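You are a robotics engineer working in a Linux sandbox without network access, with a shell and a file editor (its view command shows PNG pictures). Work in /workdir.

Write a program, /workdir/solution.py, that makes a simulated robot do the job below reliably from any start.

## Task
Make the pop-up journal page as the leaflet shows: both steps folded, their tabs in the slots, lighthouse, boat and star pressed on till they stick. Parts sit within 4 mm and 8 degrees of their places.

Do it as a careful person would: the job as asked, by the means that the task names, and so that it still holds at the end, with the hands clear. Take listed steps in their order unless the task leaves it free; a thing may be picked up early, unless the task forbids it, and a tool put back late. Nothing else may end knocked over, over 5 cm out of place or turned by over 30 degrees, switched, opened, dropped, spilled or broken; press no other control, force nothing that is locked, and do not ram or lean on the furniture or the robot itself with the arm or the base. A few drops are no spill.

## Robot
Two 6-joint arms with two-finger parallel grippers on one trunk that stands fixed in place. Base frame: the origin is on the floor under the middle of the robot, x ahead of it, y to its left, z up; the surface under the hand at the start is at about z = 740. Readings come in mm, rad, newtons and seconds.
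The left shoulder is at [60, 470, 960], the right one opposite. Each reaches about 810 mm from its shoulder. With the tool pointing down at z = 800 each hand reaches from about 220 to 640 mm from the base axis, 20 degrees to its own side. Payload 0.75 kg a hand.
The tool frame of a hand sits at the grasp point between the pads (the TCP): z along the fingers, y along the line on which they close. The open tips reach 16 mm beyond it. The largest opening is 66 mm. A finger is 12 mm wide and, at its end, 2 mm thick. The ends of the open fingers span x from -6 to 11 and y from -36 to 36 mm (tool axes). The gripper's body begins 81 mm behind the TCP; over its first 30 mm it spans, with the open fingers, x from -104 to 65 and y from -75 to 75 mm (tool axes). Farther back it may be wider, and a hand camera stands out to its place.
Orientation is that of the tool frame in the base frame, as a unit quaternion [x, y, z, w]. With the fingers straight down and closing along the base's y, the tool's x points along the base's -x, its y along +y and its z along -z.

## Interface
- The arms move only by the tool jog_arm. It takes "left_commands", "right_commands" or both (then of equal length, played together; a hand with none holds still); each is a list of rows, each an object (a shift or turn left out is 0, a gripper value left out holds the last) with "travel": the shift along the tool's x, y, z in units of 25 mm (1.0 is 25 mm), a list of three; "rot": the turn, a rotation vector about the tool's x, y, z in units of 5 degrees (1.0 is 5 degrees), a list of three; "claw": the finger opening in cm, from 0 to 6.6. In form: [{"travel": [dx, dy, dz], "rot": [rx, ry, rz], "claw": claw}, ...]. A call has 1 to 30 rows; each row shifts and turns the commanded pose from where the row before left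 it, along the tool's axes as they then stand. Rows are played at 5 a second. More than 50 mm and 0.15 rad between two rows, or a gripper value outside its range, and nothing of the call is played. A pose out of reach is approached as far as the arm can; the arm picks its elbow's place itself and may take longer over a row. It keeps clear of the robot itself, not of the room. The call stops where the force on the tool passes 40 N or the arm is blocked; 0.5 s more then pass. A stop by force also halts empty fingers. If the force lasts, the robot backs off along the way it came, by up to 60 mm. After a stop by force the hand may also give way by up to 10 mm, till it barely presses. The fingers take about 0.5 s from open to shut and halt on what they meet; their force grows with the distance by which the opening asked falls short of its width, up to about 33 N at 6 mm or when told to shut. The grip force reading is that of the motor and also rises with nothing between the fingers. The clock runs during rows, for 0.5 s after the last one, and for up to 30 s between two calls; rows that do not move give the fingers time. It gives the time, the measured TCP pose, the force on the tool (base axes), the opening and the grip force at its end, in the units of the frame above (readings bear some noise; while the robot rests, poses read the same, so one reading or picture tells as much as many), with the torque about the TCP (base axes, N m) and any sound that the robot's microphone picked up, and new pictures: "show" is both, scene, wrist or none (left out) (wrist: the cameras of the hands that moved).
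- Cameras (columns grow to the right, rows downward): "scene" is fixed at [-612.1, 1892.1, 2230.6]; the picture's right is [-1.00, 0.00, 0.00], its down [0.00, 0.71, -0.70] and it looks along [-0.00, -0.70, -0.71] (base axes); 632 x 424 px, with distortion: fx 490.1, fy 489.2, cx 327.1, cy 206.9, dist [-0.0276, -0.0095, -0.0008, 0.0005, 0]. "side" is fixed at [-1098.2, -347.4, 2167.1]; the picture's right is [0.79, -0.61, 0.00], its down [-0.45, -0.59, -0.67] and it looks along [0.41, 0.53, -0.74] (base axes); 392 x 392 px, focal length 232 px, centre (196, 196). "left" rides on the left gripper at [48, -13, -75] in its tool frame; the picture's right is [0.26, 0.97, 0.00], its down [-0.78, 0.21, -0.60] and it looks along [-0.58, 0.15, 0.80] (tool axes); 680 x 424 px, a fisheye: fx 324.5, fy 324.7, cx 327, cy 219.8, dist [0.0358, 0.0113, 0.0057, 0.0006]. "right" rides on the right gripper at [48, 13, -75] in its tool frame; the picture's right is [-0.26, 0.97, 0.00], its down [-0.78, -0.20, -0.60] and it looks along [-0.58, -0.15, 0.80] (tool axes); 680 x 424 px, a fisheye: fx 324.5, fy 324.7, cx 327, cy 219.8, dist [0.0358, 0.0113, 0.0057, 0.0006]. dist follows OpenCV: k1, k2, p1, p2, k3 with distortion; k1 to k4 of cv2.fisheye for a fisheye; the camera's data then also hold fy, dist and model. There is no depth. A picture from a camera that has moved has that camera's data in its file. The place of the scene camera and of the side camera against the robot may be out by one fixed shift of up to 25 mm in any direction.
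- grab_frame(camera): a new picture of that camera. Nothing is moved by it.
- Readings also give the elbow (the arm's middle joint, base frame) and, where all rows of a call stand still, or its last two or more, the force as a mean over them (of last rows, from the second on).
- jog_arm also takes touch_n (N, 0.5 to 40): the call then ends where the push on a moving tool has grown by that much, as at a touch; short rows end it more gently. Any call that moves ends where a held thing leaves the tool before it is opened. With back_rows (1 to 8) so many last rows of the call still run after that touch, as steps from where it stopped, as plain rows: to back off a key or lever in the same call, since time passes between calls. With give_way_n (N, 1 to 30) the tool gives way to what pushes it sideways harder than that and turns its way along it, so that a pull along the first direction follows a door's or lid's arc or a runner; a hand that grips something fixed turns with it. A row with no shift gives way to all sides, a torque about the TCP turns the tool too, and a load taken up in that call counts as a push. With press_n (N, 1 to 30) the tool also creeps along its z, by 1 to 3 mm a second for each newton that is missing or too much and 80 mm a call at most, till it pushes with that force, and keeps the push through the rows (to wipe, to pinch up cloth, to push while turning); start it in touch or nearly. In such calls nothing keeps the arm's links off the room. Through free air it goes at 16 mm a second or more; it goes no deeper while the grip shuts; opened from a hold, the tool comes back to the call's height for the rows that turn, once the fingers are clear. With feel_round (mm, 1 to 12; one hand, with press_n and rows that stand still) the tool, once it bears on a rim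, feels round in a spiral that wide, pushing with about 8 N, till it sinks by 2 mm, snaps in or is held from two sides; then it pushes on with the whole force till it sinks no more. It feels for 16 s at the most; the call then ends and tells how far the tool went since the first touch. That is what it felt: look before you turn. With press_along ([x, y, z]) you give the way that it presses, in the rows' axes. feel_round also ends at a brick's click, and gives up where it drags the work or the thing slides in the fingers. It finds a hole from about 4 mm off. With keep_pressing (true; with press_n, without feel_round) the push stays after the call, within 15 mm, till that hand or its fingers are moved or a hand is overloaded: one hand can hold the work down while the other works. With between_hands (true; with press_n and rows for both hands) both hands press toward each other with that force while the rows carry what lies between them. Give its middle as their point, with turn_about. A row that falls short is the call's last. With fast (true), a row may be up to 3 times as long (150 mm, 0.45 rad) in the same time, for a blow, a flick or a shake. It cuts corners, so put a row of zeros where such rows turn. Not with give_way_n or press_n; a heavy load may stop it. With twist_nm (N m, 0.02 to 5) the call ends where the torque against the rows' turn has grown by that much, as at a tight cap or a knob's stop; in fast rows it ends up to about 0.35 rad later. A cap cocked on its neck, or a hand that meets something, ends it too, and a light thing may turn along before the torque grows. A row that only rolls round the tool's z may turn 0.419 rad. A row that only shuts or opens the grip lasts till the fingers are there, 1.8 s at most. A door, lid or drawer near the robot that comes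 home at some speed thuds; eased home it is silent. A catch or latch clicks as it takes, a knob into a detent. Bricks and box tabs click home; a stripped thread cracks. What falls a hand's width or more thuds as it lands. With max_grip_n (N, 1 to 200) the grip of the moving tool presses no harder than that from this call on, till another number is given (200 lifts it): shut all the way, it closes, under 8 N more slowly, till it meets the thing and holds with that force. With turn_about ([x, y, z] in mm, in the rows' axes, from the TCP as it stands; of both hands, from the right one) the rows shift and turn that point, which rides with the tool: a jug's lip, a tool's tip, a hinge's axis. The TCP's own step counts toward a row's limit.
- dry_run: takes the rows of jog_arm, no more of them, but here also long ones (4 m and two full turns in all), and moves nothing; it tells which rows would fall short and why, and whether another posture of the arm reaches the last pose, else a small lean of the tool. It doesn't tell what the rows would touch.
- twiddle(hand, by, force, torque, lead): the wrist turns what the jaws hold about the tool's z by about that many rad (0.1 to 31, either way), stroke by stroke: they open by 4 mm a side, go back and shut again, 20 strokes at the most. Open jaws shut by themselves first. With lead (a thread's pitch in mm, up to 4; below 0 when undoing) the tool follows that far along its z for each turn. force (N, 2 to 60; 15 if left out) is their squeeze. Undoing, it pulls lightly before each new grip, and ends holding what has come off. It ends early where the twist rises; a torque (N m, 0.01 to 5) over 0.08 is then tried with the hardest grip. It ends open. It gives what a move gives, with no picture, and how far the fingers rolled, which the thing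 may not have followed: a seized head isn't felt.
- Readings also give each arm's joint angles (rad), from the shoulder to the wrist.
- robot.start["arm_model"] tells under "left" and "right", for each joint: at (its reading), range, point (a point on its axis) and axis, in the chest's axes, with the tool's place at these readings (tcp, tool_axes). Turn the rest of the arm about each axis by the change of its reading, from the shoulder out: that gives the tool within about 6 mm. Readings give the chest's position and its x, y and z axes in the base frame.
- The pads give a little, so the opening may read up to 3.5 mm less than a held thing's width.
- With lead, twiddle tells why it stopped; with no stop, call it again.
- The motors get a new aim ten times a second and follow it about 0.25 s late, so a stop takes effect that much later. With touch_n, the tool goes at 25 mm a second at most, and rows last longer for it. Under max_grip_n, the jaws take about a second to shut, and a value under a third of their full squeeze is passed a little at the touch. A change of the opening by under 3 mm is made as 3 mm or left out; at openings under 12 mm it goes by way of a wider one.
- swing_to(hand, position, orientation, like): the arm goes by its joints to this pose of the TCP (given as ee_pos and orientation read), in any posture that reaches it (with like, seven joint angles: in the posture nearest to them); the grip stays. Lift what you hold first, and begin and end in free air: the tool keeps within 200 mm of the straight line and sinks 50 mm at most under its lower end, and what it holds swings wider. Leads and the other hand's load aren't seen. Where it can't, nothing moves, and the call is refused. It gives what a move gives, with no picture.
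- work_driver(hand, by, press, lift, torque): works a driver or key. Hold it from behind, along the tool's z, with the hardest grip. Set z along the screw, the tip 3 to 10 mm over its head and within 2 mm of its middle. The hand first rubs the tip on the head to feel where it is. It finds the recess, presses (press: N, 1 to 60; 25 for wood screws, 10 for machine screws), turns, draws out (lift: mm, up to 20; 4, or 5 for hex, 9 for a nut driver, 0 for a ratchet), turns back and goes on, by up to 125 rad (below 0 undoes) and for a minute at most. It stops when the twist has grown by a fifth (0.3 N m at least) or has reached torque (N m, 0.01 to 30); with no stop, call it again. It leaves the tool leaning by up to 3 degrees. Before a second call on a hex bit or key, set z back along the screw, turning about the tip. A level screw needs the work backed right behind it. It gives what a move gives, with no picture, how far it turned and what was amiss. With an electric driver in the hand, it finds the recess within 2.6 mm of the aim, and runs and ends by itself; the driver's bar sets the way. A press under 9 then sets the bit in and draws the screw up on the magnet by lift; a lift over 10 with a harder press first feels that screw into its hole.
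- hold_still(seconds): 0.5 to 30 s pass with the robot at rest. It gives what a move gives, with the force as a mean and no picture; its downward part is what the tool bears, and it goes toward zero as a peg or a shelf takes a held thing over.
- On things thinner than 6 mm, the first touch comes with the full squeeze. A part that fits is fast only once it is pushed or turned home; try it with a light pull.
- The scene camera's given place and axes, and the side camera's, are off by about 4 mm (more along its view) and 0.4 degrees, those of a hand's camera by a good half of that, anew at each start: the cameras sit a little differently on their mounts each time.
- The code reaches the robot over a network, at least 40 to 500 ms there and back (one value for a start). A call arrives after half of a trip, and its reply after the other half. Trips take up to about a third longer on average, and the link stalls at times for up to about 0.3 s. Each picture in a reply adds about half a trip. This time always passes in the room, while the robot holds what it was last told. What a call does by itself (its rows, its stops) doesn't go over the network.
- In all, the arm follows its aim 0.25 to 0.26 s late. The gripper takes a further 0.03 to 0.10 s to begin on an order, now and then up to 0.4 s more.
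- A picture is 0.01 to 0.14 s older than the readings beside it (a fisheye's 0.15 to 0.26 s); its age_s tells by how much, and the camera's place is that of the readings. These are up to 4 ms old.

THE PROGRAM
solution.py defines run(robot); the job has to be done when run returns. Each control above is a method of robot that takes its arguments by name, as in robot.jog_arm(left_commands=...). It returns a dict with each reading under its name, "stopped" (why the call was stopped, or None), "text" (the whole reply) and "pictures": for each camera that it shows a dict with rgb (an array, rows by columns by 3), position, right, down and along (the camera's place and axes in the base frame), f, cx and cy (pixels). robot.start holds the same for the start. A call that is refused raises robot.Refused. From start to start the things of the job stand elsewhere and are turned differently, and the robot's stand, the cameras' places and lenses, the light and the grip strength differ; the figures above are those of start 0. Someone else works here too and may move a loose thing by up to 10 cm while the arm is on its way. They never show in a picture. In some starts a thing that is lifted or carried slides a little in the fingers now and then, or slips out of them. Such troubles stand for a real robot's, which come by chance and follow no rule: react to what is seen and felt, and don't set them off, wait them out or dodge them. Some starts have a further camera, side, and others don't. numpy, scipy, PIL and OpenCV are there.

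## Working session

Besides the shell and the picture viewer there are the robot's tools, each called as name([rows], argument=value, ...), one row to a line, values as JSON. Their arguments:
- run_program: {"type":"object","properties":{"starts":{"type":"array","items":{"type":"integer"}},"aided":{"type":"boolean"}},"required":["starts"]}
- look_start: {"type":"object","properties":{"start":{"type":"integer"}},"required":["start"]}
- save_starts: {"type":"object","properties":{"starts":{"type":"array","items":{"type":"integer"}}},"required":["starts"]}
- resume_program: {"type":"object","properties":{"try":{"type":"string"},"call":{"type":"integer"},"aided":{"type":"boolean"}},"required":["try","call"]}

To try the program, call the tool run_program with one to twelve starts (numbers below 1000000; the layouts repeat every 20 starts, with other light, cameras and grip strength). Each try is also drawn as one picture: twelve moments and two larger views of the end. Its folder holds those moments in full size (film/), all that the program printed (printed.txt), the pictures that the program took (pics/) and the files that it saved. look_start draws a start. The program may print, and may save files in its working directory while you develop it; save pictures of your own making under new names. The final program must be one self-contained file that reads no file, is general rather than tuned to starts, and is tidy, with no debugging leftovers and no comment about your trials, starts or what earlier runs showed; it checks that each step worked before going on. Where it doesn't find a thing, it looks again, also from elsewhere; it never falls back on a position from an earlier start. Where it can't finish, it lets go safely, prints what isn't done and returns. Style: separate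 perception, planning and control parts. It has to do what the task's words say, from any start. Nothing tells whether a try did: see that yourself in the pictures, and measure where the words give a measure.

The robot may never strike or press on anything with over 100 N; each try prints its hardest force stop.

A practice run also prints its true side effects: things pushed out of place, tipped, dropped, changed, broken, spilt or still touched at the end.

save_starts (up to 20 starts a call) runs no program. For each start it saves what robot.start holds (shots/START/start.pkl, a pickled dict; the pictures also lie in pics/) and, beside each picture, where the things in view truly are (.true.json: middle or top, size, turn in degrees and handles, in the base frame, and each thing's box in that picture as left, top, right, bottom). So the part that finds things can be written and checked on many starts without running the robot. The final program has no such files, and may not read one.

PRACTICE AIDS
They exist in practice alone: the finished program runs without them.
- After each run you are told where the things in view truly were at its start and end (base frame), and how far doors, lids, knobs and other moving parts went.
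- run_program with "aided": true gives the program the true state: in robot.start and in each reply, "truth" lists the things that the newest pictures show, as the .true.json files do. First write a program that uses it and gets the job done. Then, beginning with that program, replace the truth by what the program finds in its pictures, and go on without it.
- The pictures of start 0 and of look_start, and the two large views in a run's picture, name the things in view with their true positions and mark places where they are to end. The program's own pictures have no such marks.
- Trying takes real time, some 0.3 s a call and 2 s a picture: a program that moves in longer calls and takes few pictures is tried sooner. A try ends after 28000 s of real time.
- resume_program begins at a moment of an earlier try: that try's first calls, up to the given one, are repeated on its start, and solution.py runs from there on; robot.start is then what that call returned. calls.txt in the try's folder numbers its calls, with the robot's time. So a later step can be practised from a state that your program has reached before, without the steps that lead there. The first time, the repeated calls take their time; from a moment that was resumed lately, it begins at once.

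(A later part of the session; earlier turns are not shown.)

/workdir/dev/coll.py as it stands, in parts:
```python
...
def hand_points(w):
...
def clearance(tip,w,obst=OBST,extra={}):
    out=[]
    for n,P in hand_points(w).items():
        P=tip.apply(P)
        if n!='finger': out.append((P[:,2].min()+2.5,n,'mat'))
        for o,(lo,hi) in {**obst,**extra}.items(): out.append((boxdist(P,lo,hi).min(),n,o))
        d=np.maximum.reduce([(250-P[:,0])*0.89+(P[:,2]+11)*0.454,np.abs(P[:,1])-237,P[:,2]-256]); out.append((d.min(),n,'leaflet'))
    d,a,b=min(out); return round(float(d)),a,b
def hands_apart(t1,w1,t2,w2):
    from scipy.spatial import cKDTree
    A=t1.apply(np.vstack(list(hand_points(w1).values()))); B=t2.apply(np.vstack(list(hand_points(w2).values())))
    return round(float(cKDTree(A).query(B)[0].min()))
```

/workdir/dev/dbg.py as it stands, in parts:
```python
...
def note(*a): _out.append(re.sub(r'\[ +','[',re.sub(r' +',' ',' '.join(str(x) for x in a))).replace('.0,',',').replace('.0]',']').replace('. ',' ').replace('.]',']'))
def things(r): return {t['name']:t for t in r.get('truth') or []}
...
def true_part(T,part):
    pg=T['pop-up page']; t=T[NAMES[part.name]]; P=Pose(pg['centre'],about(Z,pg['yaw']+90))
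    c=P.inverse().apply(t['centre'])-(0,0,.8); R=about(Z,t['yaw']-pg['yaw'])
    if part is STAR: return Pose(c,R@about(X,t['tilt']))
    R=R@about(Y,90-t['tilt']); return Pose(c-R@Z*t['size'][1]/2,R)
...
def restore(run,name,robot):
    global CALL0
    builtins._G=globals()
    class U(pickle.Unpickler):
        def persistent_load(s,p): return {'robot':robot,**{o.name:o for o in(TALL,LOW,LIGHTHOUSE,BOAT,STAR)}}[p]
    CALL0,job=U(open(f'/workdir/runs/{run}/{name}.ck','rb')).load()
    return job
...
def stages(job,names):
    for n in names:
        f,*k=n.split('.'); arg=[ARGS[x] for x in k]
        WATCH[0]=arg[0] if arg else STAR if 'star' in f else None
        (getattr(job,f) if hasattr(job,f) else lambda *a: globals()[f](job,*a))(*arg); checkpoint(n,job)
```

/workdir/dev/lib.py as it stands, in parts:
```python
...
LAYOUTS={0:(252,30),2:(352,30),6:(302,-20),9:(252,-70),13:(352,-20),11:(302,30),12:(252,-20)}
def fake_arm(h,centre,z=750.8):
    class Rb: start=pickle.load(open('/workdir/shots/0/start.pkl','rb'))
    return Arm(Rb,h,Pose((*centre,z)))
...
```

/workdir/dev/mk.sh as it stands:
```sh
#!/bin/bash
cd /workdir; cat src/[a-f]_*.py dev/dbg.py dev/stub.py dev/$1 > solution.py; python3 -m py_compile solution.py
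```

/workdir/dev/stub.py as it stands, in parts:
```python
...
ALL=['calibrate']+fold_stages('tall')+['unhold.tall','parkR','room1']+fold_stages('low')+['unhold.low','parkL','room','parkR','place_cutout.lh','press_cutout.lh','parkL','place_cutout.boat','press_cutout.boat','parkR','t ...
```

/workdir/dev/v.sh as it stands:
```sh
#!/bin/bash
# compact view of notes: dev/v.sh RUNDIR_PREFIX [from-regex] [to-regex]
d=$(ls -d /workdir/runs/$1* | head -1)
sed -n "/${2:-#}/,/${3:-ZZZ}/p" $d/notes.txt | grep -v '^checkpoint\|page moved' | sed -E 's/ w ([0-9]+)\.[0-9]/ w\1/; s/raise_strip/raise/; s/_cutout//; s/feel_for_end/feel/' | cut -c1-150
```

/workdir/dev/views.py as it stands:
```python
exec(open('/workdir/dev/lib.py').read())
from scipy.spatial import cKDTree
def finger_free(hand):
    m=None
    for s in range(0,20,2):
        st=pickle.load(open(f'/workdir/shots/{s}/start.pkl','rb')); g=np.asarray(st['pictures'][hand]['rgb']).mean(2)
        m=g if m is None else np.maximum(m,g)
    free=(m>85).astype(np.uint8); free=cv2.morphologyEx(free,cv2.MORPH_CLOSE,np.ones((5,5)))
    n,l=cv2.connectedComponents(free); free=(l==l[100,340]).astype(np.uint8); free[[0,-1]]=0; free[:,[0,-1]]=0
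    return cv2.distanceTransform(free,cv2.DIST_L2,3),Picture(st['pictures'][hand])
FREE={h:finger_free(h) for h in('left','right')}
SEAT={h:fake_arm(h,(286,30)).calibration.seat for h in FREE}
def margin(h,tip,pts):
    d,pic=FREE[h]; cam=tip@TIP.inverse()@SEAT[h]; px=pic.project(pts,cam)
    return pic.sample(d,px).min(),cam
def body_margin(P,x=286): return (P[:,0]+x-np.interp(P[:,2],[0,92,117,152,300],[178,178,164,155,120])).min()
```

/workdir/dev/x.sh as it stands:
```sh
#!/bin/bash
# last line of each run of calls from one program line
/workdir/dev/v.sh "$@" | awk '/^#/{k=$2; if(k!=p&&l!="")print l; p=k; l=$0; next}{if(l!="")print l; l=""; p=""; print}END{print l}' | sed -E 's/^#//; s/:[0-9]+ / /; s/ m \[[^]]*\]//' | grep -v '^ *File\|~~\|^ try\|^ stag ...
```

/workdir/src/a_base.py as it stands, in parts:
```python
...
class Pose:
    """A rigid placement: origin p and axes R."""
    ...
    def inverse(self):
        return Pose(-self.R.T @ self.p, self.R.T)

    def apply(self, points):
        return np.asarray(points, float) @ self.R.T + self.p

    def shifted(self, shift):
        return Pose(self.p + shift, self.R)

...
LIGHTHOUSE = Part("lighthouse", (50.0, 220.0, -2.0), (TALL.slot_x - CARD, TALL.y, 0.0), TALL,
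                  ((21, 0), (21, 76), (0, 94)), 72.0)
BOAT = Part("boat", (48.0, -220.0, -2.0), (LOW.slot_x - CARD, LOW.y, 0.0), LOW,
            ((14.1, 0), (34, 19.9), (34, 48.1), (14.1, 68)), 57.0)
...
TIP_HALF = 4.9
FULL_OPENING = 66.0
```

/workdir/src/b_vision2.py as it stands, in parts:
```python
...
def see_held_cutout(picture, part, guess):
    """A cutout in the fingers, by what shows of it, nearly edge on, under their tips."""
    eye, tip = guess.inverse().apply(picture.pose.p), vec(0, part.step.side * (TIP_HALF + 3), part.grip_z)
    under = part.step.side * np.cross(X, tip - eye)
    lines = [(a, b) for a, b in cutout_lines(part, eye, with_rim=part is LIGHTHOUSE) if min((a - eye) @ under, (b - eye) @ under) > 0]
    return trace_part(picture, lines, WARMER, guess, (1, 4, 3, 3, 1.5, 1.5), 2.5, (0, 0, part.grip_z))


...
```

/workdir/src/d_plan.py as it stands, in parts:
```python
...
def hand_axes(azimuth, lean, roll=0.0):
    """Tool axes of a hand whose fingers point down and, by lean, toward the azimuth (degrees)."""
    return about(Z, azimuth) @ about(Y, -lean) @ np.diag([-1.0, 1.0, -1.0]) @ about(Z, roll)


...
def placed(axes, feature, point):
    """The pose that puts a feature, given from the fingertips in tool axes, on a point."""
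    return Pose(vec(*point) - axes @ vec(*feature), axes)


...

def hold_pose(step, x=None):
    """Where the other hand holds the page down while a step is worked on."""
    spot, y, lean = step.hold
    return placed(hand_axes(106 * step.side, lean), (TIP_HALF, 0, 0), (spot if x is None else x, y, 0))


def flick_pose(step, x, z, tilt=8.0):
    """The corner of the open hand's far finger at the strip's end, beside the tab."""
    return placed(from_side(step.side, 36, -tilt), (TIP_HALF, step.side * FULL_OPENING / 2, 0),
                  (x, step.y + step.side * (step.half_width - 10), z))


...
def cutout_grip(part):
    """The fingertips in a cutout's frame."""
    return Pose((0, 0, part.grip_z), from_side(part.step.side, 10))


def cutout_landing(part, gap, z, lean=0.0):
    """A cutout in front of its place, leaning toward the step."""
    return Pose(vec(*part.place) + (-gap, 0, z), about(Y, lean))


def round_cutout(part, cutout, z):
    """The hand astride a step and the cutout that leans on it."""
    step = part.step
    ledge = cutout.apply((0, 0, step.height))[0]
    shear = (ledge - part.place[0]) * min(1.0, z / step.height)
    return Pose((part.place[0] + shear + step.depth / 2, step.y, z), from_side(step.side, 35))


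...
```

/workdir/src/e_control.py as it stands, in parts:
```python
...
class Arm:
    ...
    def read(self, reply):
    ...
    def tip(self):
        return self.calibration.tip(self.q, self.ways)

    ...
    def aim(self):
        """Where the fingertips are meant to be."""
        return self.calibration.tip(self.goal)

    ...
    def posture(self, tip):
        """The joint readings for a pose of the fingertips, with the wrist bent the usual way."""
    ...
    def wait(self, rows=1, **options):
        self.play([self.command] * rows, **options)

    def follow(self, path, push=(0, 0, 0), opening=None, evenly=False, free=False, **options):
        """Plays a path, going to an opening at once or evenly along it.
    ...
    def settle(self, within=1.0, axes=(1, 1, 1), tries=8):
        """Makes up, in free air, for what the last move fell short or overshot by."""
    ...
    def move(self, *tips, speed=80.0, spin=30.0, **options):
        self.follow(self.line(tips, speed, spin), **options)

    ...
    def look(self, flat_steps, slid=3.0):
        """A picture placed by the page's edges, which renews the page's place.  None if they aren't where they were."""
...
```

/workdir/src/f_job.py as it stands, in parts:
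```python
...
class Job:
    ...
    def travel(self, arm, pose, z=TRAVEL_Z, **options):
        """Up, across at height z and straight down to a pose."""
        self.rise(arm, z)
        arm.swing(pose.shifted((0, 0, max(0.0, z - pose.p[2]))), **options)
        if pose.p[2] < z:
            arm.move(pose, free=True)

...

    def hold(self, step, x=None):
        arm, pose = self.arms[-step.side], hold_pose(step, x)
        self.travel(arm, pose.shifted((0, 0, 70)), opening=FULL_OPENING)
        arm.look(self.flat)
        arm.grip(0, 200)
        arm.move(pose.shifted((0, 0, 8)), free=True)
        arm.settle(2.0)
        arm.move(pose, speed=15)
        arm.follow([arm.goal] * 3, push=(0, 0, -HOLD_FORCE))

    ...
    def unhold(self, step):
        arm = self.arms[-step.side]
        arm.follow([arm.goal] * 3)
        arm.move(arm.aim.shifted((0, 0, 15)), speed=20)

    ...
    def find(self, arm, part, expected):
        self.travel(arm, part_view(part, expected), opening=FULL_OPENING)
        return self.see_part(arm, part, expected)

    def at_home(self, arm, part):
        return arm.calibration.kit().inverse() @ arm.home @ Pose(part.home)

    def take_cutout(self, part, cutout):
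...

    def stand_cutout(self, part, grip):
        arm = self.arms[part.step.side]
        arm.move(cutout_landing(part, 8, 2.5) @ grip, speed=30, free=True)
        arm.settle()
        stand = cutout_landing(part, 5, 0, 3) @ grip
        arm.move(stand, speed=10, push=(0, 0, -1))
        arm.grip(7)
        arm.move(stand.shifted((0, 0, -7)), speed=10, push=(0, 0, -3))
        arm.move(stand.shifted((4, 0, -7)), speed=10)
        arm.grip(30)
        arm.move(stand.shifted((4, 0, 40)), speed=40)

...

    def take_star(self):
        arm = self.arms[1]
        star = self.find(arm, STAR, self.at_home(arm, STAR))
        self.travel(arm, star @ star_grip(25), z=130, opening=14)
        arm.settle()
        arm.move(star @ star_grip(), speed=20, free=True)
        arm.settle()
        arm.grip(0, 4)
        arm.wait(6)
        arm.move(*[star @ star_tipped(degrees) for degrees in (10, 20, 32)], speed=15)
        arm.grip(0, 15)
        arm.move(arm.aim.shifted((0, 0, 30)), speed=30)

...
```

```bash
cd /workdir && dev/x.sh 044 room press_cutout.boat | head -90; ls runs/051_start0 | head -50; cat runs/051_start0/printed.txt | tail -30
```

```text
196 r [31 -330 253] w66 pg298,30,-3
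198 find l [-56 220 103] w65 pg298,30,-3 [-9.7 220.8 -1.6] yaw 3.0 tilt 85 [84 95 85]
199 find l [-56 220 103] w65 pg298,30,-3 [-9.7 220.8 -1.6] yaw 3.0 tilt 85 [84 95 85]
expected [10.4 216.7 -1.8] true [-9.7 220.8 -1.6]
202 take l [10 217 104] w35 pg298,30,-3 [-9.7 220.8 -1.6] yaw 3.0 tilt 85 [84 95 85]
203 take l [9 218 68] w35 pg298,30,-3 [-9.7 220.8 -1.6] yaw 3.0 tilt 85 [84 95 85]
204 take l [10 218 70] w35 pg298,30,-3 [-9.7 220.8 -1.6] yaw 3.0 tilt 85 [84 95 85]
205 take l [10 216 72] w1 pg298,30,-3 [-7.6 220.9 -1.8] yaw 3.0 tilt 90 [84 95 85]
206 take l [10 216 72] w1 pg298,30,-3 [-7.6 220.9 -1.8] yaw 3.0 tilt 90 [84 95 85]
207 take l [9 217 96] w1 pg298,30,-3 [-8.6 221.9 22.2] yaw 3.0 tilt 90 [84 95 85]
210 stand l [11 57 130] w1 pg298,30,-3 [9.2 62.6 57.3] yaw 4.0 tilt 93 [84 95 85]
211 stand l [11 57 130] w1 pg298,30,-3 [9.2 62.6 57.3] yaw 4.0 tilt 93 [84 95 85]
212 stand l [11 60 77] w1 pg298,30,-3 [15.2 61.8 3.3] yaw 0.0 tilt 93 [84 95 85]
215 stand l [13 59 77] w1 pg298,30,-3 [16.3 60.8 3.3] yaw 0.0 tilt 93 [84 95 85]
216 stand l [13 59 77] w1 pg298,30,-3 [17.3 60.9 3.3] yaw 0.0 tilt 93 [84 95 85]
expected [16.3 58.8 4.8] true [17.3 60.9 3.3]
grip [0.1 -0.2 0.1 -0.1 0 0 ]
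217 stand l [25 56 76] w1 pg298,30,-3 [29.4 58.5 2.3] yaw 0.0 tilt 93 [84 95 85]
220 stand l [24 57 74] w1 pg298,30,-3 [28.4 59.4 0.3] yaw 0.0 tilt 93 [84 95 85]
221 stand l [24 58 74] w1 pg298,30,-3 [29.2 60.4 0.3] yaw 0.0 tilt 94 [84 95 85]
222 stand l [24 58 74] w12 pg298,30,-3 [27.9 59.5 0.2] yaw 10.0 tilt 90 [84 95 85]
223 stand l [22 59 66] w12 pg298,30,-3 [26.9 57.2 0.5] yaw 11.0 tilt 96 [84 95 85]
224 stand l [20 61 59] w12 pg298,30,-3 [27.5 57.4 -0.3] yaw 11.0 tilt 98 [84 95 85]
225 stand l [22 59 59] w12 pg298,30,-3 [27.7 57.3 0.6] yaw 11.0 tilt 97 [84 95 85]
226 press l [30 56 63] w12 pg298,30,-3 [27 57.5 0.2] yaw 11.0 tilt 90 [84 95 85]
227 press l [53 59 64] w60 pg298,30,-3 [27.9 58 0.4] yaw 11.0 tilt 85 [84 95 85]
228 press l [54 59 26] w60 pg298,30,-3 [27.9 58 0.4] yaw 11.0 tilt 85 [84 95 85]
229 press l [51 59 24] w48 pg298,30,-3 [28.1 57.2 0.5] yaw 7.0 tilt 84 [84 95 85]
230 press l [50 59 25] w41 pg295,29,-3 [30.7 58.9 0.3] yaw 0.0 tilt 86 [84 95 86]
231 press l [49 59 26] w41 pg295,29,-3 [30.7 58.9 0.3] yaw 0.0 tilt 86 [84 95 86]
232 press l [49 59 26] w60 pg295,29,-3 [30.7 58.9 0.3] yaw 0.0 tilt 86 [84 95 86]
233 press l [50 58 115] w60 pg295,29,-3 [30.7 58.9 0.3] yaw 0.0 tilt 86 [84 95 86]
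235 l [34 328 252] w66 pg295,29,-3
237 find r [-62 -221 108] w66 pg295,29,-3 [17.4 -217.4 -1.8] yaw 3.0 tilt 90 [86 94 88]
238 find r [-62 -221 108] w66 pg295,29,-3 [17.4 -217.4 -1.8] yaw 3.0 tilt 90
expected [3.2 -218 0.7] true [17.4 -217.4 -1.8]
241 take r [2 -220 93] w36 pg295,29,-3 [17.4 -217.4 -1.8] yaw 3.0 tilt 90
242 take r [4 -218 57] w36 pg295,29,-3 [17.4 -217.4 -1.8] yaw 3.0 tilt 90
243 take r [3 -217 58] w36 pg295,29,-3 [17.4 -217.4 -1.8] yaw 3.0 tilt 90
244 take r [5 -218 59] w0 pg295,29,-3 [17 -217.4 -0.8] yaw 3.0 tilt 91
245 take r [5 -218 59] w0 pg295,29,-3 [17 -217.4 -0.8] yaw 3.0 tilt 91
246 take r [4 -220 83] w0 pg295,29,-3 [14.5 -219.5 23.2] yaw 3.0 tilt 90
249 stand r [-4 -49 116] w0 pg295,29,-3 [7.3 -48.7 56.2] yaw 1.0 tilt 93
250 stand r [-3 -49 116] w0 pg295,29,-3 [7.3 -48.7 56.2] yaw 1.0 tilt 93 [86 94 88]
251 stand r [1 -55 61] w0 pg295,29,-3 [5.6 -52.9 1.2] yaw 0.0 tilt 93 [86 94 88]
254 stand r [-1 -52 62] w0 pg295,29,-3 [2.4 -50 2.2] yaw 0.0 tilt 93 [86 94 88]
255 stand r [-1 -52 62] w0 pg295,29,-3 [2.5 -51 2.2] yaw 0.0 tilt 93 [86 94 88]
expected [1.3 -51.7 5.1] true [2.5 -51 2.2]
grip [-0.1 -0.1 0.2 0 0 -0 ]
256 stand r [8 -52 60] w0 pg295,29,-3 [12.5 -51.5 0.2] yaw 0.0 tilt 93 [86 94 88]
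260 stand r [10 -52 60] w0 pg295,29,-3 [13.5 -51.5 0.2] yaw 0.0 tilt 93 [86 94 88]
261 stand r [10 -52 60] w0 pg295,29,-3 [13.5 -51.5 0.2] yaw 0.0 tilt 93 [86 94 88]
262 stand r [9 -55 52] w12 pg295,29,-3 [13.7 -51.4 0.2] yaw 0.0 tilt 90 [86 94 88]
263 stand r [10 -56 48] w12 pg295,29,-3 [13.7 -51.4 0.2] yaw 0.0 tilt 90 [86 94 88]
264 stand r [8 -59 42] w12 pg295,29,-3 [13.7 -51.4 0.2] yaw 0.0 tilt 90 [86 94 88]
265 stand r [9 -58 42] w12 pg295,29,-3 [13.7 -51.4 0.2] yaw 0.0 tilt 90 [86 94 88]
266 press r [17 -54 47] w12 pg295,29,-3 [13.7 -51.4 0.2] yaw 0.0 tilt 90 [86 94 88]
267 press r [43 -55 49] w65 pg295,29,-3 [13.7 -51.4 0.2] yaw 0.0 tilt 90 [86 94 88]
268 press r [41 -54 17] w65 pg295,29,-3 [13.7 -51.4 0.2] yaw 0.0 tilt 90 [86 94 88]
269 press r [41 -54 16] w62 pg295,29,-3 [14 -51.1 0.5] yaw 0.0 tilt 82 [86 94 88]
270 press r [41 -54 16] w55 pg293,30,-3 [16.5 -51.1 0.2] yaw 0.0 tilt 88 [86 93 88]
271 press r [41 -54 16] w55 pg293,30,-3 [16.5 -51.1 0.2] yaw 0.0 tilt 88 [86 93 88]
272 press r [41 -55 16] w66 pg293,30,-3 [16.5 -51.1 0.2] yaw -1.0 tilt 88 [86 93 88]
273 press r [43 -54 108] w66 pg293,30,-3 [16.5 -51.1 0.2] yaw -1.0 tilt 88 [86 93 88]
calls.txt
film
film.png
last.ck
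lay_star.ck
notes.txt
p199.png
p210.png
p222.png
p243.png
p249.png
p272.png
p283.png
p296.png
p317.png
p323.png
p349.png
p366.png
p369.png
p374.png
p376.png
p387.png
p393.png
p397.png
p399.png
p410.png
p414.png
p418.png
p421.png
p432.png
p435.png
p438.png
p440.png
p458.png
p488.png
p493.png
parkL.ck
parkR.ck
pics
pics.pkl
place_cutout.boat.ck
place_cutout.lh.ck
press_cutout.boat.ck
press_cutout.lh.ck
press_star.ck
printed.txt
solution.py
take_star.ck
```

```bash
cd /workdir && dev/x.sh 051 take_star | tail -n +96 | cut -c1-110; dev/x.sh 051 '#' press_cutout.lh | head -50
```

```text
435 aim_star r [-40 17 79] w66 pg301,32,-3 [-29.7 51.5 31.2] yaw 0.0 tilt 49
expected [-30.3 51.4 30.3] true [-29.7 51.5 31.2]
miss [-0.3 0.5 -4.7] 0.0
436 aim_star l [-31 64 42] w0 pg301,32,-3 [-27.7 51.6 28.2] yaw 1.0 tilt 49
437 aim_star l [-33 63 41] w0 pg301,32,-3 [-30.7 50.5 27.2] yaw 0.0 tilt 49
438 aim_star r [-39 18 80] w66 pg301,32,-3 [-30.7 50.5 27.2] yaw 0.0 tilt 49
expected [-30.3 51.7 27.1] true [-30.7 50.5 27.2]
miss [0.7 1.6 -0.7] 0.0
439 lay_star l [-34 83 9] w0 pg301,34,-3 [-31.3 61.4 8.2] yaw 0.0 tilt 1
440 lay_star r [-39 19 81] w66 pg301,34,-3 [-31.3 61.4 8.2] yaw 0.0 tilt 1
expected [-30 62 0.6] true [-31.3 61.4 8.2]
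441 lay_star r [-39 17 81] w0 pg301,34,-3 [-31.3 62.4 7.2] yaw 0.0 tilt 1
442 lay_star r [-28 46 32] w0 pg301,34,-3 [-31.3 62.4 7.2] yaw 0.0 tilt 0
443 press_down r [-28 43 9] w0 pg301,34,-3 [-31.3 62.4 7.2] yaw 0.0 tilt 0
444 press_down r [-28 47 3] w0 pg301,34,-3 [-31.3 62.4 7.2] yaw 0.0 tilt 0
445 press_down r [-28 47 2] w0 pg301,34,-3 [-31.3 62.4 7.2] yaw 0.0 tilt 1
446 lay_star r [-28 47 2] w0 pg301,34,-3 [-31.3 62.4 7.2] yaw 0.0 tilt 1
447 lay_star l [-35 82 9] w9 pg301,34,-3 [-31.4 63.4 6.2] yaw 0.0 tilt 1
448 lay_star l [-34 101 10] w9 pg301,34,-3 [-31.4 64.4 1.2] yaw 0.0 tilt 1
449 lay_star l [-36 121 40] w9 pg301,34,-3 [-31.4 64.4 1.2] yaw 0.0 tilt 1
450 let_up r [-27 49 3] w0 pg301,34,-3 [-31.4 64.4 2.2] yaw 0.0 tilt 1
451 let_up r [-28 46 16] w0 pg301,34,-3 [-31.4 64.4 2.2] yaw 0.0 tilt 1
452 lay_star r [-41 15 76] w0 pg301,34,-3 [-31.4 64.4 2.2] yaw 0.0 tilt 1
454 lay_star r [34 -329 251] w66 pg301,34,-3 [-31.4 64.4 2.2] yaw 0.0 tilt 1
457 press_star l [-32 62 62] w66 pg301,34,-3 [-31.4 64.4 2.2] yaw 0.0 tilt 1
458 press_star l [-33 62 61] w66 pg301,34,-3 [-31.4 64.4 2.2] yaw 0.0 tilt 1
459 press_star l [-30 65 6] w4 pg301,34,-3 [-31.4 64.4 2.2] yaw 0.0 tilt 1
460 press_star l [-31 66 3] w0 pg301,34,-3 [-31.4 64.4 1.2] yaw 0.0 tilt 1
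461 press_star l [-30 66 3] w0 pg301,34,-3 [-31.4 64.4 1.2] yaw 0.0 tilt 1
462 press_star l [-30 66 3] w0 pg301,34,-3 [-31.4 64.4 1.2] yaw 0.0 tilt 1
463 press_star l [-27 61 9] w0 pg301,34,-3 [-31.4 64.4 2.2] yaw 0.0 tilt 1
464 press_star l [-28 75 9] w0 pg301,34,-3 [-31.4 64.4 2.2] yaw 0.0 tilt 1
465 press_star l [-30 78 3] w0 pg301,34,-3 [-31.4 64.4 1.2] yaw 0.0 tilt 1
466 press_star l [-30 78 3] w0 pg301,34,-3 [-31.4 64.4 1.2] yaw 0.0 tilt 1
467 press_star l [-30 78 3] w0 pg301,34,-3 [-31.4 64.4 1.2] yaw 0.0 tilt 1
468 press_star l [-28 77 8] w0 pg301,35,-3 [-31.4 64.4 2.2] yaw 0.0 tilt 1
469 press_star l [-42 62 9] w0 pg301,35,-3 [-31.4 64.4 2.2] yaw 0.0 tilt 1
470 press_star l [-42 62 3] w0 pg301,35,-3 [-31.4 64.4 1.2] yaw 0.0 tilt 1
471 press_star l [-41 62 3] w0 pg301,35,-3 [-31.4 64.4 1.2] yaw 0.0 tilt 1
472 press_star l [-41 62 3] w0 pg301,35,-3 [-31.4 64.4 1.2] yaw 0.0 tilt 1
473 press_star l [-41 60 8] w0 pg301,35,-3 [-31.4 64.4 2.2] yaw 0.0 tilt 1
474 press_star l [-29 47 8] w0 pg301,35,-3 [-31.4 64.4 2.2] yaw 0.0 tilt 1
475 press_star l [-29 49 2] w0 pg301,35,-3 [-31.4 64.4 1.2] yaw 0.0 tilt 1
476 press_star l [-29 49 2] w0 pg301,35,-3 [-31.4 64.4 1.2] yaw 0.0 tilt 1
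477 press_star l [-29 49 2] w0 pg300,35,-3 [-30.4 64.5 1.2] yaw 0.0 tilt 1
478 press_star l [-30 50 12] w0 pg297,37,-5 [-30.7 63.6 2.2] yaw 0.0 tilt 1
479 press_star l [-24 63 10] w0 pg297,37,-5 [-30.7 63.6 2.2] yaw 0.0 tilt 1
480 press_star l [-24 64 3] w0 pg297,37,-5 [-30.7 63.6 1.2] yaw 0.0 tilt 1
481 press_star l [-24 64 3] w0 pg297,37,-5 [-30.7 63.6 1.2] yaw 0.0 tilt 1
482 press_star l [-24 64 3] w0 pg297,37,-5 [-30.7 63.6 1.2] yaw 0.0 tilt 1
483 press_star l [-22 61 11] w0 pg297,37,-5 [-31.7 63.5 2.2] yaw 0.0 tilt 1
490 l [32 332 254] w66 pg297,37,-5
495 r [40 -332 250] w66 pg297,37,-5
196 r [31 -330 253] w66 pg298,30,-3
198 find l [-56 219 102] w65 pg298,30,-3 [-9.7 220.8 -1.6] yaw 3.0 tilt 85 [84 95 85]
199 find l [-56 219 102] w65 pg298,30,-3 [-9.7 220.8 -1.6] yaw 3.0 tilt 85 [84 95 85]
expected [10.4 216.7 -1.8] true [-9.7 220.8 -1.6]
202 take l [11 217 104] w29 pg298,30,-3 [-9.7 220.8 -1.6] yaw 3.0 tilt 85 [84 95 85]
203 take l [10 218 68] w29 pg298,30,-3 [-9.7 220.8 -1.6] yaw 3.0 tilt 85 [84 95 85]
204 take l [11 217 71] w29 pg298,30,-3 [-9.7 220.8 -1.6] yaw 3.0 tilt 85 [84 95 85]
205 take l [10 216 71] w0 pg298,30,-3 [-8.6 220.9 -1.8] yaw 3.0 tilt 90 [84 95 85]
206 take l [10 216 71] w0 pg298,30,-3 [-7.6 220.9 -1.8] yaw 3.0 tilt 90 [84 95 85]
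207 place l [9 217 95] w0 pg298,30,-3 [-8.6 221.9 22.2] yaw 3.0 tilt 90 [84 95 85]
209 place l [13 57 133] w0 pg298,30,-3 [7.7 62.5 60.2] yaw 4.0 tilt 90 [84 95 85]
210 place l [13 57 132] w0 pg298,30,-3 [7.7 62.5 59.2] yaw 4.0 tilt 90 [84 95 85]
211 stand l [22 58 75] w0 pg298,30,-3 [21.9 59.2 2.2] yaw 0.0 tilt 90 [84 95 85]
212 stand l [22 58 75] w0 pg298,30,-3 [23.8 58.3 2.2] yaw 0.0 tilt 91 [84 95 85]
213 stand l [29 59 73] w0 pg298,30,-3 [25.5 59.6 0.3] yaw -1.0 tilt 87 [84 95 85]
214 stand l [29 59 73] w6 pg298,30,-3 [27.4 60.6 0.3] yaw 1.0 tilt 87 [84 95 85]
215 stand l [27 60 62] w6 pg298,30,-3 [27.2 60.6 0.2] yaw 1.0 tilt 88 [84 95 85]
216 stand l [33 58 66] w6 pg298,30,-3 [27.2 59.7 0.6] yaw 1.0 tilt 83 [84 95 85]
217 stand l [34 58 66] w30 pg298,30,-3 [25.9 59.9 0.1] yaw 0.0 tilt 79 [84 95 85]
218 stand l [34 58 113] w30 pg298,30,-3 [25.9 59.9 0.1] yaw 0.0 tilt 79 [84 95 85]
221 find l [-28 56 111] w66 pg298,30,-3 [25.9 59.9 0.1] yaw 0.0 tilt 79 [84 95 85]
222 find l [-28 56 111] w66 pg298,30,-3 [25.9 59.9 0.1] yaw 0.0 tilt 79 [84 95 85]
expected [25.4 58 0 ] true [25.9 59.9 0.1]
225 take l [48 61 105] w30 pg298,30,-3 [25.9 59.9 0.1] yaw 0.0 tilt 79 [84 95 85]
226 take l [40 60 73] w30 pg298,30,-3 [25.9 59.9 0.1] yaw 0.0 tilt 79 [84 95 85]
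227 take l [40 59 72] w30 pg298,30,-3 [25.9 59.9 0.1] yaw 0.0 tilt 79 [84 95 85]
228 take l [39 60 70] w0 pg298,30,-3 [25.9 60.9 0.1] yaw 0.0 tilt 79 [84 95 85]
229 take l [39 60 70] w0 pg298,30,-3 [25.9 60.9 0.1] yaw 0.0 tilt 79 [84 95 85]
230 place l [34 59 74] w0 pg298,30,-3 [21 59.6 4.1] yaw 0.0 tilt 79 [84 95 85]
231 stand l [21 58 72] w0 pg298,30,-3 [22 58.2 0.2] yaw 0.0 tilt 90 [84 95 85]
233 stand l [21 58 74] w0 pg298,30,-3 [20.9 59.2 2.2] yaw 0.0 tilt 90 [84 95 85]
234 stand l [28 59 71] w0 pg298,30,-3 [24.5 59.5 0.3] yaw 0.0 tilt 87 [84 95 85]
235 stand l [28 59 71] w7 pg298,30,-3 [29.1 59.7 0.2] yaw -2.0 tilt 89 [84 95 85]
236 stand l [28 60 61] w7 pg298,30,-3 [29.3 60.4 0.3] yaw -3.0 tilt 93 [84 95 85]
237 stand l [32 57 65] w7 pg298,30,-3 [29.1 59.7 0.2] yaw -3.0 tilt 89 [84 95 85]
238 stand l [33 57 65] w29 pg298,30,-3 [29.6 60 0.6] yaw -3.0 tilt 97 [84 95 85]
239 stand l [35 59 111] w29 pg298,30,-3 [24.6 60.5 1.2] yaw -3.0 tilt 180 [84 95 85]
242 find l [-28 58 110] w65 pg298,30,-3 [24.6 60.5 1.2] yaw -3.0 tilt 180 [84 95 85]
243 find l [-28 58 110] w65 pg298,30,-3 [24.6 60.5 1.2] yaw -3.0 tilt 180 [84 95 85]
expected [25.4 58 0 ] true [24.6 60.5 1.2]
246 press l [-7 60 105] w59 pg298,30,-3 [24.6 60.5 1.2] yaw -3.0 tilt 180 [84 95 85]
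248 hold r [-27 -57 74] w66 pg298,30,-3 [24.6 60.5 1.2] yaw -3.0 tilt 180 [84 95 85]
249 hold r [-27 -58 73] w66 pg298,30,-3 [24.6 60.5 1.2] yaw -3.0 tilt 180 [84 95 85]
250 hold r [-22 -59 72] w0 pg298,30,-3 [24.6 60.5 1.2] yaw -3.0 tilt 180 [84 95 85]
251 hold r [-28 -55 10] w0 pg298,30,-3 [24.6 60.5 1.2] yaw -3.0 tilt 180 [84 95 85]
252 hold r [-26 -56 11] w0 pg298,30,-3 [24.6 60.5 1.2] yaw -3.0 tilt 180 [84 95 85]
253 hold r [-25 -55 3] w0 pg298,30,-3 [24.6 60.5 1.2] yaw -3.0 tilt 180 [84 95 85]
254 hold r [-24 -55 3] w0 pg299,30,-3 [23.6 60.4 1.2] yaw -3.0 tilt 180 [84 95 85]
255 press l [-7 61 59] w59 pg299,30,-3 [23.6 60.4 1.2] yaw -3.0 tilt 180 [84 95 85]
257 press l [-8 57 60] w59 pg299,30,-3 [23.6 60.4 1.2] yaw -3.0 tilt 180 [84 95 85]
```

```bash
cd /workdir && python3 - <<'E'
import re
s=open('src/f_job.py').read()
a=s.index('    def stand_cutout'); b=s.index('    def take_star')
s=s[:a]+'''    def aim_cutout(self, part, grip):
        """Brings a held cutout in front of its place and tells how it truly sits in the fingers."""
        arm, hover = self.arms[part.step.side], cutout_landing(part, 9, 3)
        for _ in range(3):
            arm.move(hover @ grip, speed=30, free=True)
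            arm.settle()
            picture = arm.look(self.flat)
            cutout, share = see_held_cutout(picture, part, arm.tip @ grip.inverse())
            note('held', cutout.p, share, true_part(things(arm.reply), part).p)
            grip = cutout.inverse() @ arm.tip
            if np.abs(cutout.p - hover.p).max() < 2.5:
                break
        return grip

    def tack_cutout(self, part, grip):
        """Stands a held cutout against its step till the gum takes, then shears the finger off the gum."""
        arm = self.arms[part.step.side]
        arm.move(cutout_landing(part, 5, 0.7) @ grip, speed=15, free=True)
        stand = cutout_landing(part, 0, 0) @ grip
        arm.move(stand, speed=10, push=(1.0, 0, 0))
        arm.follow([arm.goal] * 3, push=(1.8, 0, -1))
        arm.wait(10)
        stand = Pose((arm.tip.p[0], *stand.p[1:]), stand.R)
        arm.move(stand, push=(0, 0, -1))
        arm.grip(7)
        arm.move(stand.shifted((0, 0, -7)), speed=10, push=(0, 0, -3))
        arm.grip(24)
        arm.move(stand.shifted((0, 0, 40)), speed=30)

    def place_cutout(self, part):
        arm = self.arms[part.step.side]
        grip = self.take_cutout(part, self.find(arm, part, self.at_home(arm, part)))
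        arm.move(arm.aim.shifted((0, 0, 25)), speed=25)
        self.travel(arm, cutout_landing(part, 14, 60) @ grip, z=part.grip_z + 60)
        self.hold(part.step, -25)
        arm.look(self.flat)
        self.tack_cutout(part, self.aim_cutout(part, grip))

    def press_cutout(self, part):
        arm, step, cutout = self.arms[part.step.side], part.step, cutout_landing(part, 0, 0)
        wide = min(FULL_OPENING, step.depth + 22)
        arm.move(round_cutout(part, cutout, part.grip_z + 35), opening=wide)
        arm.move(round_cutout(part, cutout, step.height + 8), speed=40, free=True)
        arm.settle()
        arm.move(round_cutout(part, cutout, step.height), round_cutout(part, cutout, step.height / 2), speed=15)
        arm.grip(0, 18)
        arm.wait(6)
        arm.move(round_cutout(part, Pose(part.place), step.height / 2), speed=10)
        arm.wait(12)
        arm.grip(wide)
        arm.move(arm.aim.shifted((0, 0, 90)), speed=30)
        self.unhold(step)

'''+s[b:]
open('src/f_job.py','w').write(s)
s=open('src/d_plan.py').read()
s=s.replace("def cutout_landing(part, gap, z, lean=0.0):","def cutout_landing(part, gap, z, lean=5.0):")
open('src/d_plan.py','w').write(s)
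E
cat dev/coll.py
cat > dev/g4.py <<'E'
def body(robot):
    job=restore('044_start0','room',robot)
    stages(job,ALL[ALL.index('room')+1:ALL.index('take_star')])
E
dev/mk.sh g4.py
cat > /tmp/u.py <<'E'
exec(open('/workdir/dev/lib.py').read())
import inspect
for part in (LIGHTHOUSE,BOAT):
    for pose in (cutout_landing(part,14,60)@cutout_grip(part),cutout_landing(part,9,3)@cutout_grip(part),round_cutout(part,cutout_landing(part,0,0),part.grip_z+35)):
        for dz in (0,70,165):
            h=hold_pose(part.step,-25).shifted((0,0,dz))
            A=[(pose,10),(h,66 if dz else 0)][::part.step.side]
            try: print(part.name,dz,hands_apart(A[0][0],A[0][1],A[1][0],A[1][1]))
            except Exception as e: print(e); raise SystemExit
E
python3 /tmp/u.py
```

```text
def _box(x0,x1,y0,y1,h0,h1,n=10):
    g=np.stack(np.meshgrid(*[np.linspace(a,b,int((b-a)/n)+2) for a,b in((x0,x1),(y0,y1),(-h1,-h0))],indexing='ij'),-1)
    m=np.ones(g.shape[:3],bool); m[1:-1,1:-1,1:-1]=False; return g[m]
def hand_points(w):
    P={}; H=[0,55,68,90]
    F=[]
    for h in np.arange(0,91,4.):
        x0,x1,y0,y1=[np.interp(h,H,v) for v in([-5,-26,-33,-28],[6,17,21,13],[0,5,6,8],[2.5,26,27,28])]
        for sg in(1,-1):
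            F+=[(x,sg*(w/2+y),-h) for x in np.linspace(x0,x1,4) for y in(y0,y1)]
    P['finger']=np.array(F); P['rail']=_box(-42,25,-75,75,92,120); P['cam']=_box(25,61,-25,25,85,110); P['bracket']=_box(-115,-40,-27,27,110,160)
    P['wrist']=np.array([(42*math.cos(a),42*math.sin(a),-h) for a in np.arange(0,6.28,.4) for h in range(120,250,12)])
    return P
OBST={'lighthouse':((46,199,-3),(56,241,92)),'lhold':((36,190,-3),(64,250,12)),'star':((119,191,-3),(177,249,30)),'boat':((44,-254,-3),(52,-186,66)),'bhold':((34,-255,-3),(62,-185,12))}
def boxdist(P,lo,hi):
    d=np.maximum(np.array(lo)-P,P-np.array(hi)); return np.linalg.norm(np.maximum(d,0),axis=1)+np.minimum(d.max(1),0)
def clearance(tip,w,obst=OBST,extra={}):
    out=[]
    for n,P in hand_points(w).items():
        P=tip.apply(P)
        if n!='finger': out.append((P[:,2].min()+2.5,n,'mat'))
        for o,(lo,hi) in {**obst,**extra}.items(): out.append((boxdist(P,lo,hi).min(),n,o))
        d=np.maximum.reduce([(250-P[:,0])*0.89+(P[:,2]+11)*0.454,np.abs(P[:,1])-237,P[:,2]-256]); out.append((d.min(),n,'leaflet'))
    d,a,b=min(out); return round(float(d)),a,b
def hands_apart(t1,w1,t2,w2):
    from scipy.spatial import cKDTree
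    A=t1.apply(np.vstack(list(hand_points(w1).values()))); B=t2.apply(np.vstack(list(hand_points(w2).values())))
    return round(float(cKDTree(A).query(B)[0].min()))
lighthouse 0 68
lighthouse 70 18
lighthouse 165 21
lighthouse 0 26
lighthouse 70 18
lighthouse 165 14
lighthouse 0 103
lighthouse 70 74
lighthouse 165 87
boat 0 53
boat 70 9
boat 165 27
boat 0 17
boat 70 12
boat 165 27
boat 0 103
boat 70 71
boat 165 96
```

```bash
cd /workdir && cat > /tmp/u.py <<'E'
exec(open('/workdir/dev/views.py').read())
for part in (LIGHTHOUSE,BOAT):
  sd=part.step.side
  for x,y,lean,az in ((-25,60,40,106),(-25,85,34,106),(-25,95,40,106),(-25,95,45,106),(-25,95,45,100),(-15,95,45,100),(-25,75,45,100)):
    h=placed(hand_axes(az*sd,lean),(TIP_HALF,0,0),(x,-y*sd,0))
    r=[hands_apart(pose,10,h,0) for pose in (cutout_landing(part,14,60)@cutout_grip(part),cutout_landing(part,9,3)@cutout_grip(part),(cutout_landing(part,0,-7)@cutout_grip(part)))]
    ex={'tall':((32,24,0),(70,92,52)),'low':((18,-88,0),(70,-16,38))}
    if part is BOAT: ex['lh']=((29,37,0),(32,79,94))
    ob={k:v for k,v in OBST.items() if k!='lighthouse' and (part is LIGHTHOUSE or k!='boat')}
    ok=[fake_arm('right' if sd>0 else 'left',(max(c[0],286),c[1])).posture(h) is not None for c in LAYOUTS.values()]
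    print(part.name,(x,y,lean,az),r,clearance(h,0,ob,ex),clearance(h.shifted((0,0,70)),66,ob,ex),round(body_margin(h.apply(np.vstack(list(hand_points(0).values()))))),all(ok))
E
python3 /tmp/u.py
```

```text
lighthouse (-25, 60, 40, 106) [68, 26, 27] (10, 'finger', 'low') (32, 'finger', 'low') 21 True
lighthouse (-25, 85, 34, 106) [70, 33, 35] (16, 'cam', 'boat') (33, 'finger', 'low') 19 True
lighthouse (-25, 95, 40, 106) [88, 53, 51] (14, 'cam', 'boat') (32, 'finger', 'low') 21 True
lighthouse (-25, 95, 45, 106) [101, 63, 59] (10, 'rail', 'boat') (30, 'cam', 'boat') 22 True
lighthouse (-25, 95, 45, 100) [103, 64, 61] (6, 'rail', 'boat') (32, 'finger', 'low') 16 True
lighthouse (-15, 95, 45, 100) [103, 63, 58] (5, 'rail', 'boat') (30, 'cam', 'boat') 26 True
lighthouse (-25, 75, 45, 100) [89, 50, 47] (19, 'finger', 'low') (32, 'finger', 'low') 16 True
boat (-25, 60, 40, 106) [51, 11, 8] (1, 'rail', 'lh') (-1, 'finger', 'lh') 21 True
boat (-25, 85, 34, 106) [53, 17, 17] (9, 'rail', 'lh') (8, 'finger', 'lh') 19 True
boat (-25, 95, 40, 106) [73, 38, 33] (21, 'cam', 'lhold') (13, 'finger', 'lh') 21 True
boat (-25, 95, 45, 106) [85, 47, 43] (14, 'cam', 'lhold') (13, 'finger', 'lh') 22 True
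boat (-25, 95, 45, 100) [88, 49, 45] (21, 'cam', 'lhold') (15, 'finger', 'lh') 16 True
boat (-15, 95, 45, 100) [87, 49, 45] (12, 'cam', 'lhold') (8, 'finger', 'lh') 26 True
boat (-25, 75, 45, 100) [73, 34, 28] (19, 'rail', 'lh') (7, 'finger', 'lh') 16 True
```

```bash
cd /workdir && python3 - <<'E'
s=open('src/d_plan.py').read()
a=s.index('def hold_pose'); b=s.index('def flick_pose')
s=s[:a]+'''def hold_pose(step, hold):
    """The other hand's fingertips on the page while a step is worked on, for their x, y and lean."""
    x, y, lean = hold
    return placed(hand_axes(106 * step.side, lean), (TIP_HALF, 0, 0), (x, y, 0))


'''+s[b:]
open('src/d_plan.py','w').write(s)
s=open('src/f_job.py').read()
s=s.replace("hold_pose(step, x)","hold_pose(step, spot or step.hold)").replace("def hold(self, step, x=None)","def hold(self, step, spot=None)")
s=s.replace("        self.hold(part.step, -25)\n","")
s=s.replace("        grip = self.take_cutout(part, self.find(","        self.hold(part.step, (-25, -92 * part.step.side, 41))\n        grip = self.take_cutout(part, self.find(")
open('src/f_job.py','w').write(s)
E
dev/mk.sh g4.py
```

```text
(no output)
```

resume_program(try="044_start0", call=194, aided=true)

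```text
start 0: the program ran to its end; ended at 616 s after 133 calls; force stops 0; side effects: none; picture: runs/052_start0/film.png
truly, at the start (base frame, mm): gummed lighthouse cutout middle [302.0, 250.0, 796.0], turned -90.0 degrees; gummed boat cutout middle [300.0, -190.0, 783.0], turned -90.0 degrees; gummed paper star middle [400.0, 250.0, 779.0], turned -90.0 degrees; pop-up page low step back middle [341.0, -22.0, 750.0], turned to 0.1 degrees (shut 90.0, open 0.0); pop-up page middle [252.0, 30.0, 750.0], turned -90.0 degrees; pop-up page low step top middle [386.0, -22.0, 750.0], turned to 0.0 degrees (shut 90.0, open 0.0); pop-up project board middle [330.0, 30.0, 759.0], turned -90.0 degrees; pop-up page tall step back middle [348.0, 88.0, 750.0], turned to 0.1 degrees (shut 90.0, open 0.0); pop-up page low step face middle [431.0, -22.0, 750.0], turned to 0.0 degrees (shut 90.0, open 0.0); pop-up page tall step top middle [393.0, 88.0, 750.0], turned to 0.0 degrees (shut 90.0, open 0.0); pop-up page tall step face middle [438.0, 88.0, 750.0], turned to 0.0 degrees (shut 90.0, open 0.0); cotton cloth middle [498.0, 569.0, 759.0], its own corners [[570.0, 681.0, 755.0], [473.0, 645.0, 741.0], [364.0, 637.0, 741.0], [544.0, 463.0, 741.0]], 31% lying open; pop-up leaflet middle [613.0, 28.0, 873.0], turned -90.0 degrees
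truly, at the end (base frame, mm): gummed lighthouse cutout middle [344.0, 85.0, 798.0], turned -93.0 degrees; gummed boat cutout middle [312.0, -18.0, 752.0], turned -93.0 degrees; gummed paper star middle [402.0, 251.0, 779.0], turned -90.0 degrees; pop-up page tall step face middle [345.0, 86.0, 776.0], turned to 87.9 degrees (shut 90.0, open 0.0); pop-up page tall step top middle [365.0, 85.0, 802.0], turned to 92.8 degrees (shut 90.0, open 0.0); pop-up page tall step back middle [382.0, 84.0, 776.0], turned to 87.0 degrees (shut 90.0, open 0.0); pop-up page middle [308.0, 29.0, 750.0], turned -93.0 degrees; pop-up project board middle [332.0, 31.0, 759.0], turned -90.0 degrees; pop-up page low step back middle [395.0, -27.0, 751.0], turned to 2.1 degrees (shut 90.0, open 0.0); pop-up page low step face middle [398.0, -27.0, 818.0], turned to 31.6 degrees (shut 90.0, open 0.0); pop-up page low step top middle [412.0, -28.0, 777.0], turned to 92.7 degrees (shut 90.0, open 0.0); pop-up leaflet middle [613.0, 28.0, 873.0], turned -90.0 degrees
truly, parts that move: pop-up page low step back turns from 90 (shut) to 0 (open) degrees: 0.1 at the start, 0.1 to 86 on the way, 2.1 at the end; pop-up page low step top turns from 90 (shut) to 0 (open) degrees: 0 at the start, 0 to 159.9 on the way, 92.7 at the end; pop-up page tall step back turns from 90 (shut) to 0 (open) degrees: 0.1 at the start, 0.1 to 87.1 on the way, 87 at the end; pop-up page low step face turns from 90 (shut) to 0 (open) degrees: 0 at the start, 0 to 88 on the way, 31.6 at the end; pop-up page tall step top turns from 90 (shut) to 0 (open) degrees: 0 at the start, 0 to 95.5 on the way, 92.8 at the end; pop-up page tall step face turns from 90 (shut) to 0 (open) degrees: 0 at the start, 0 to 88.2 on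 the way, 87.9 at the end
```

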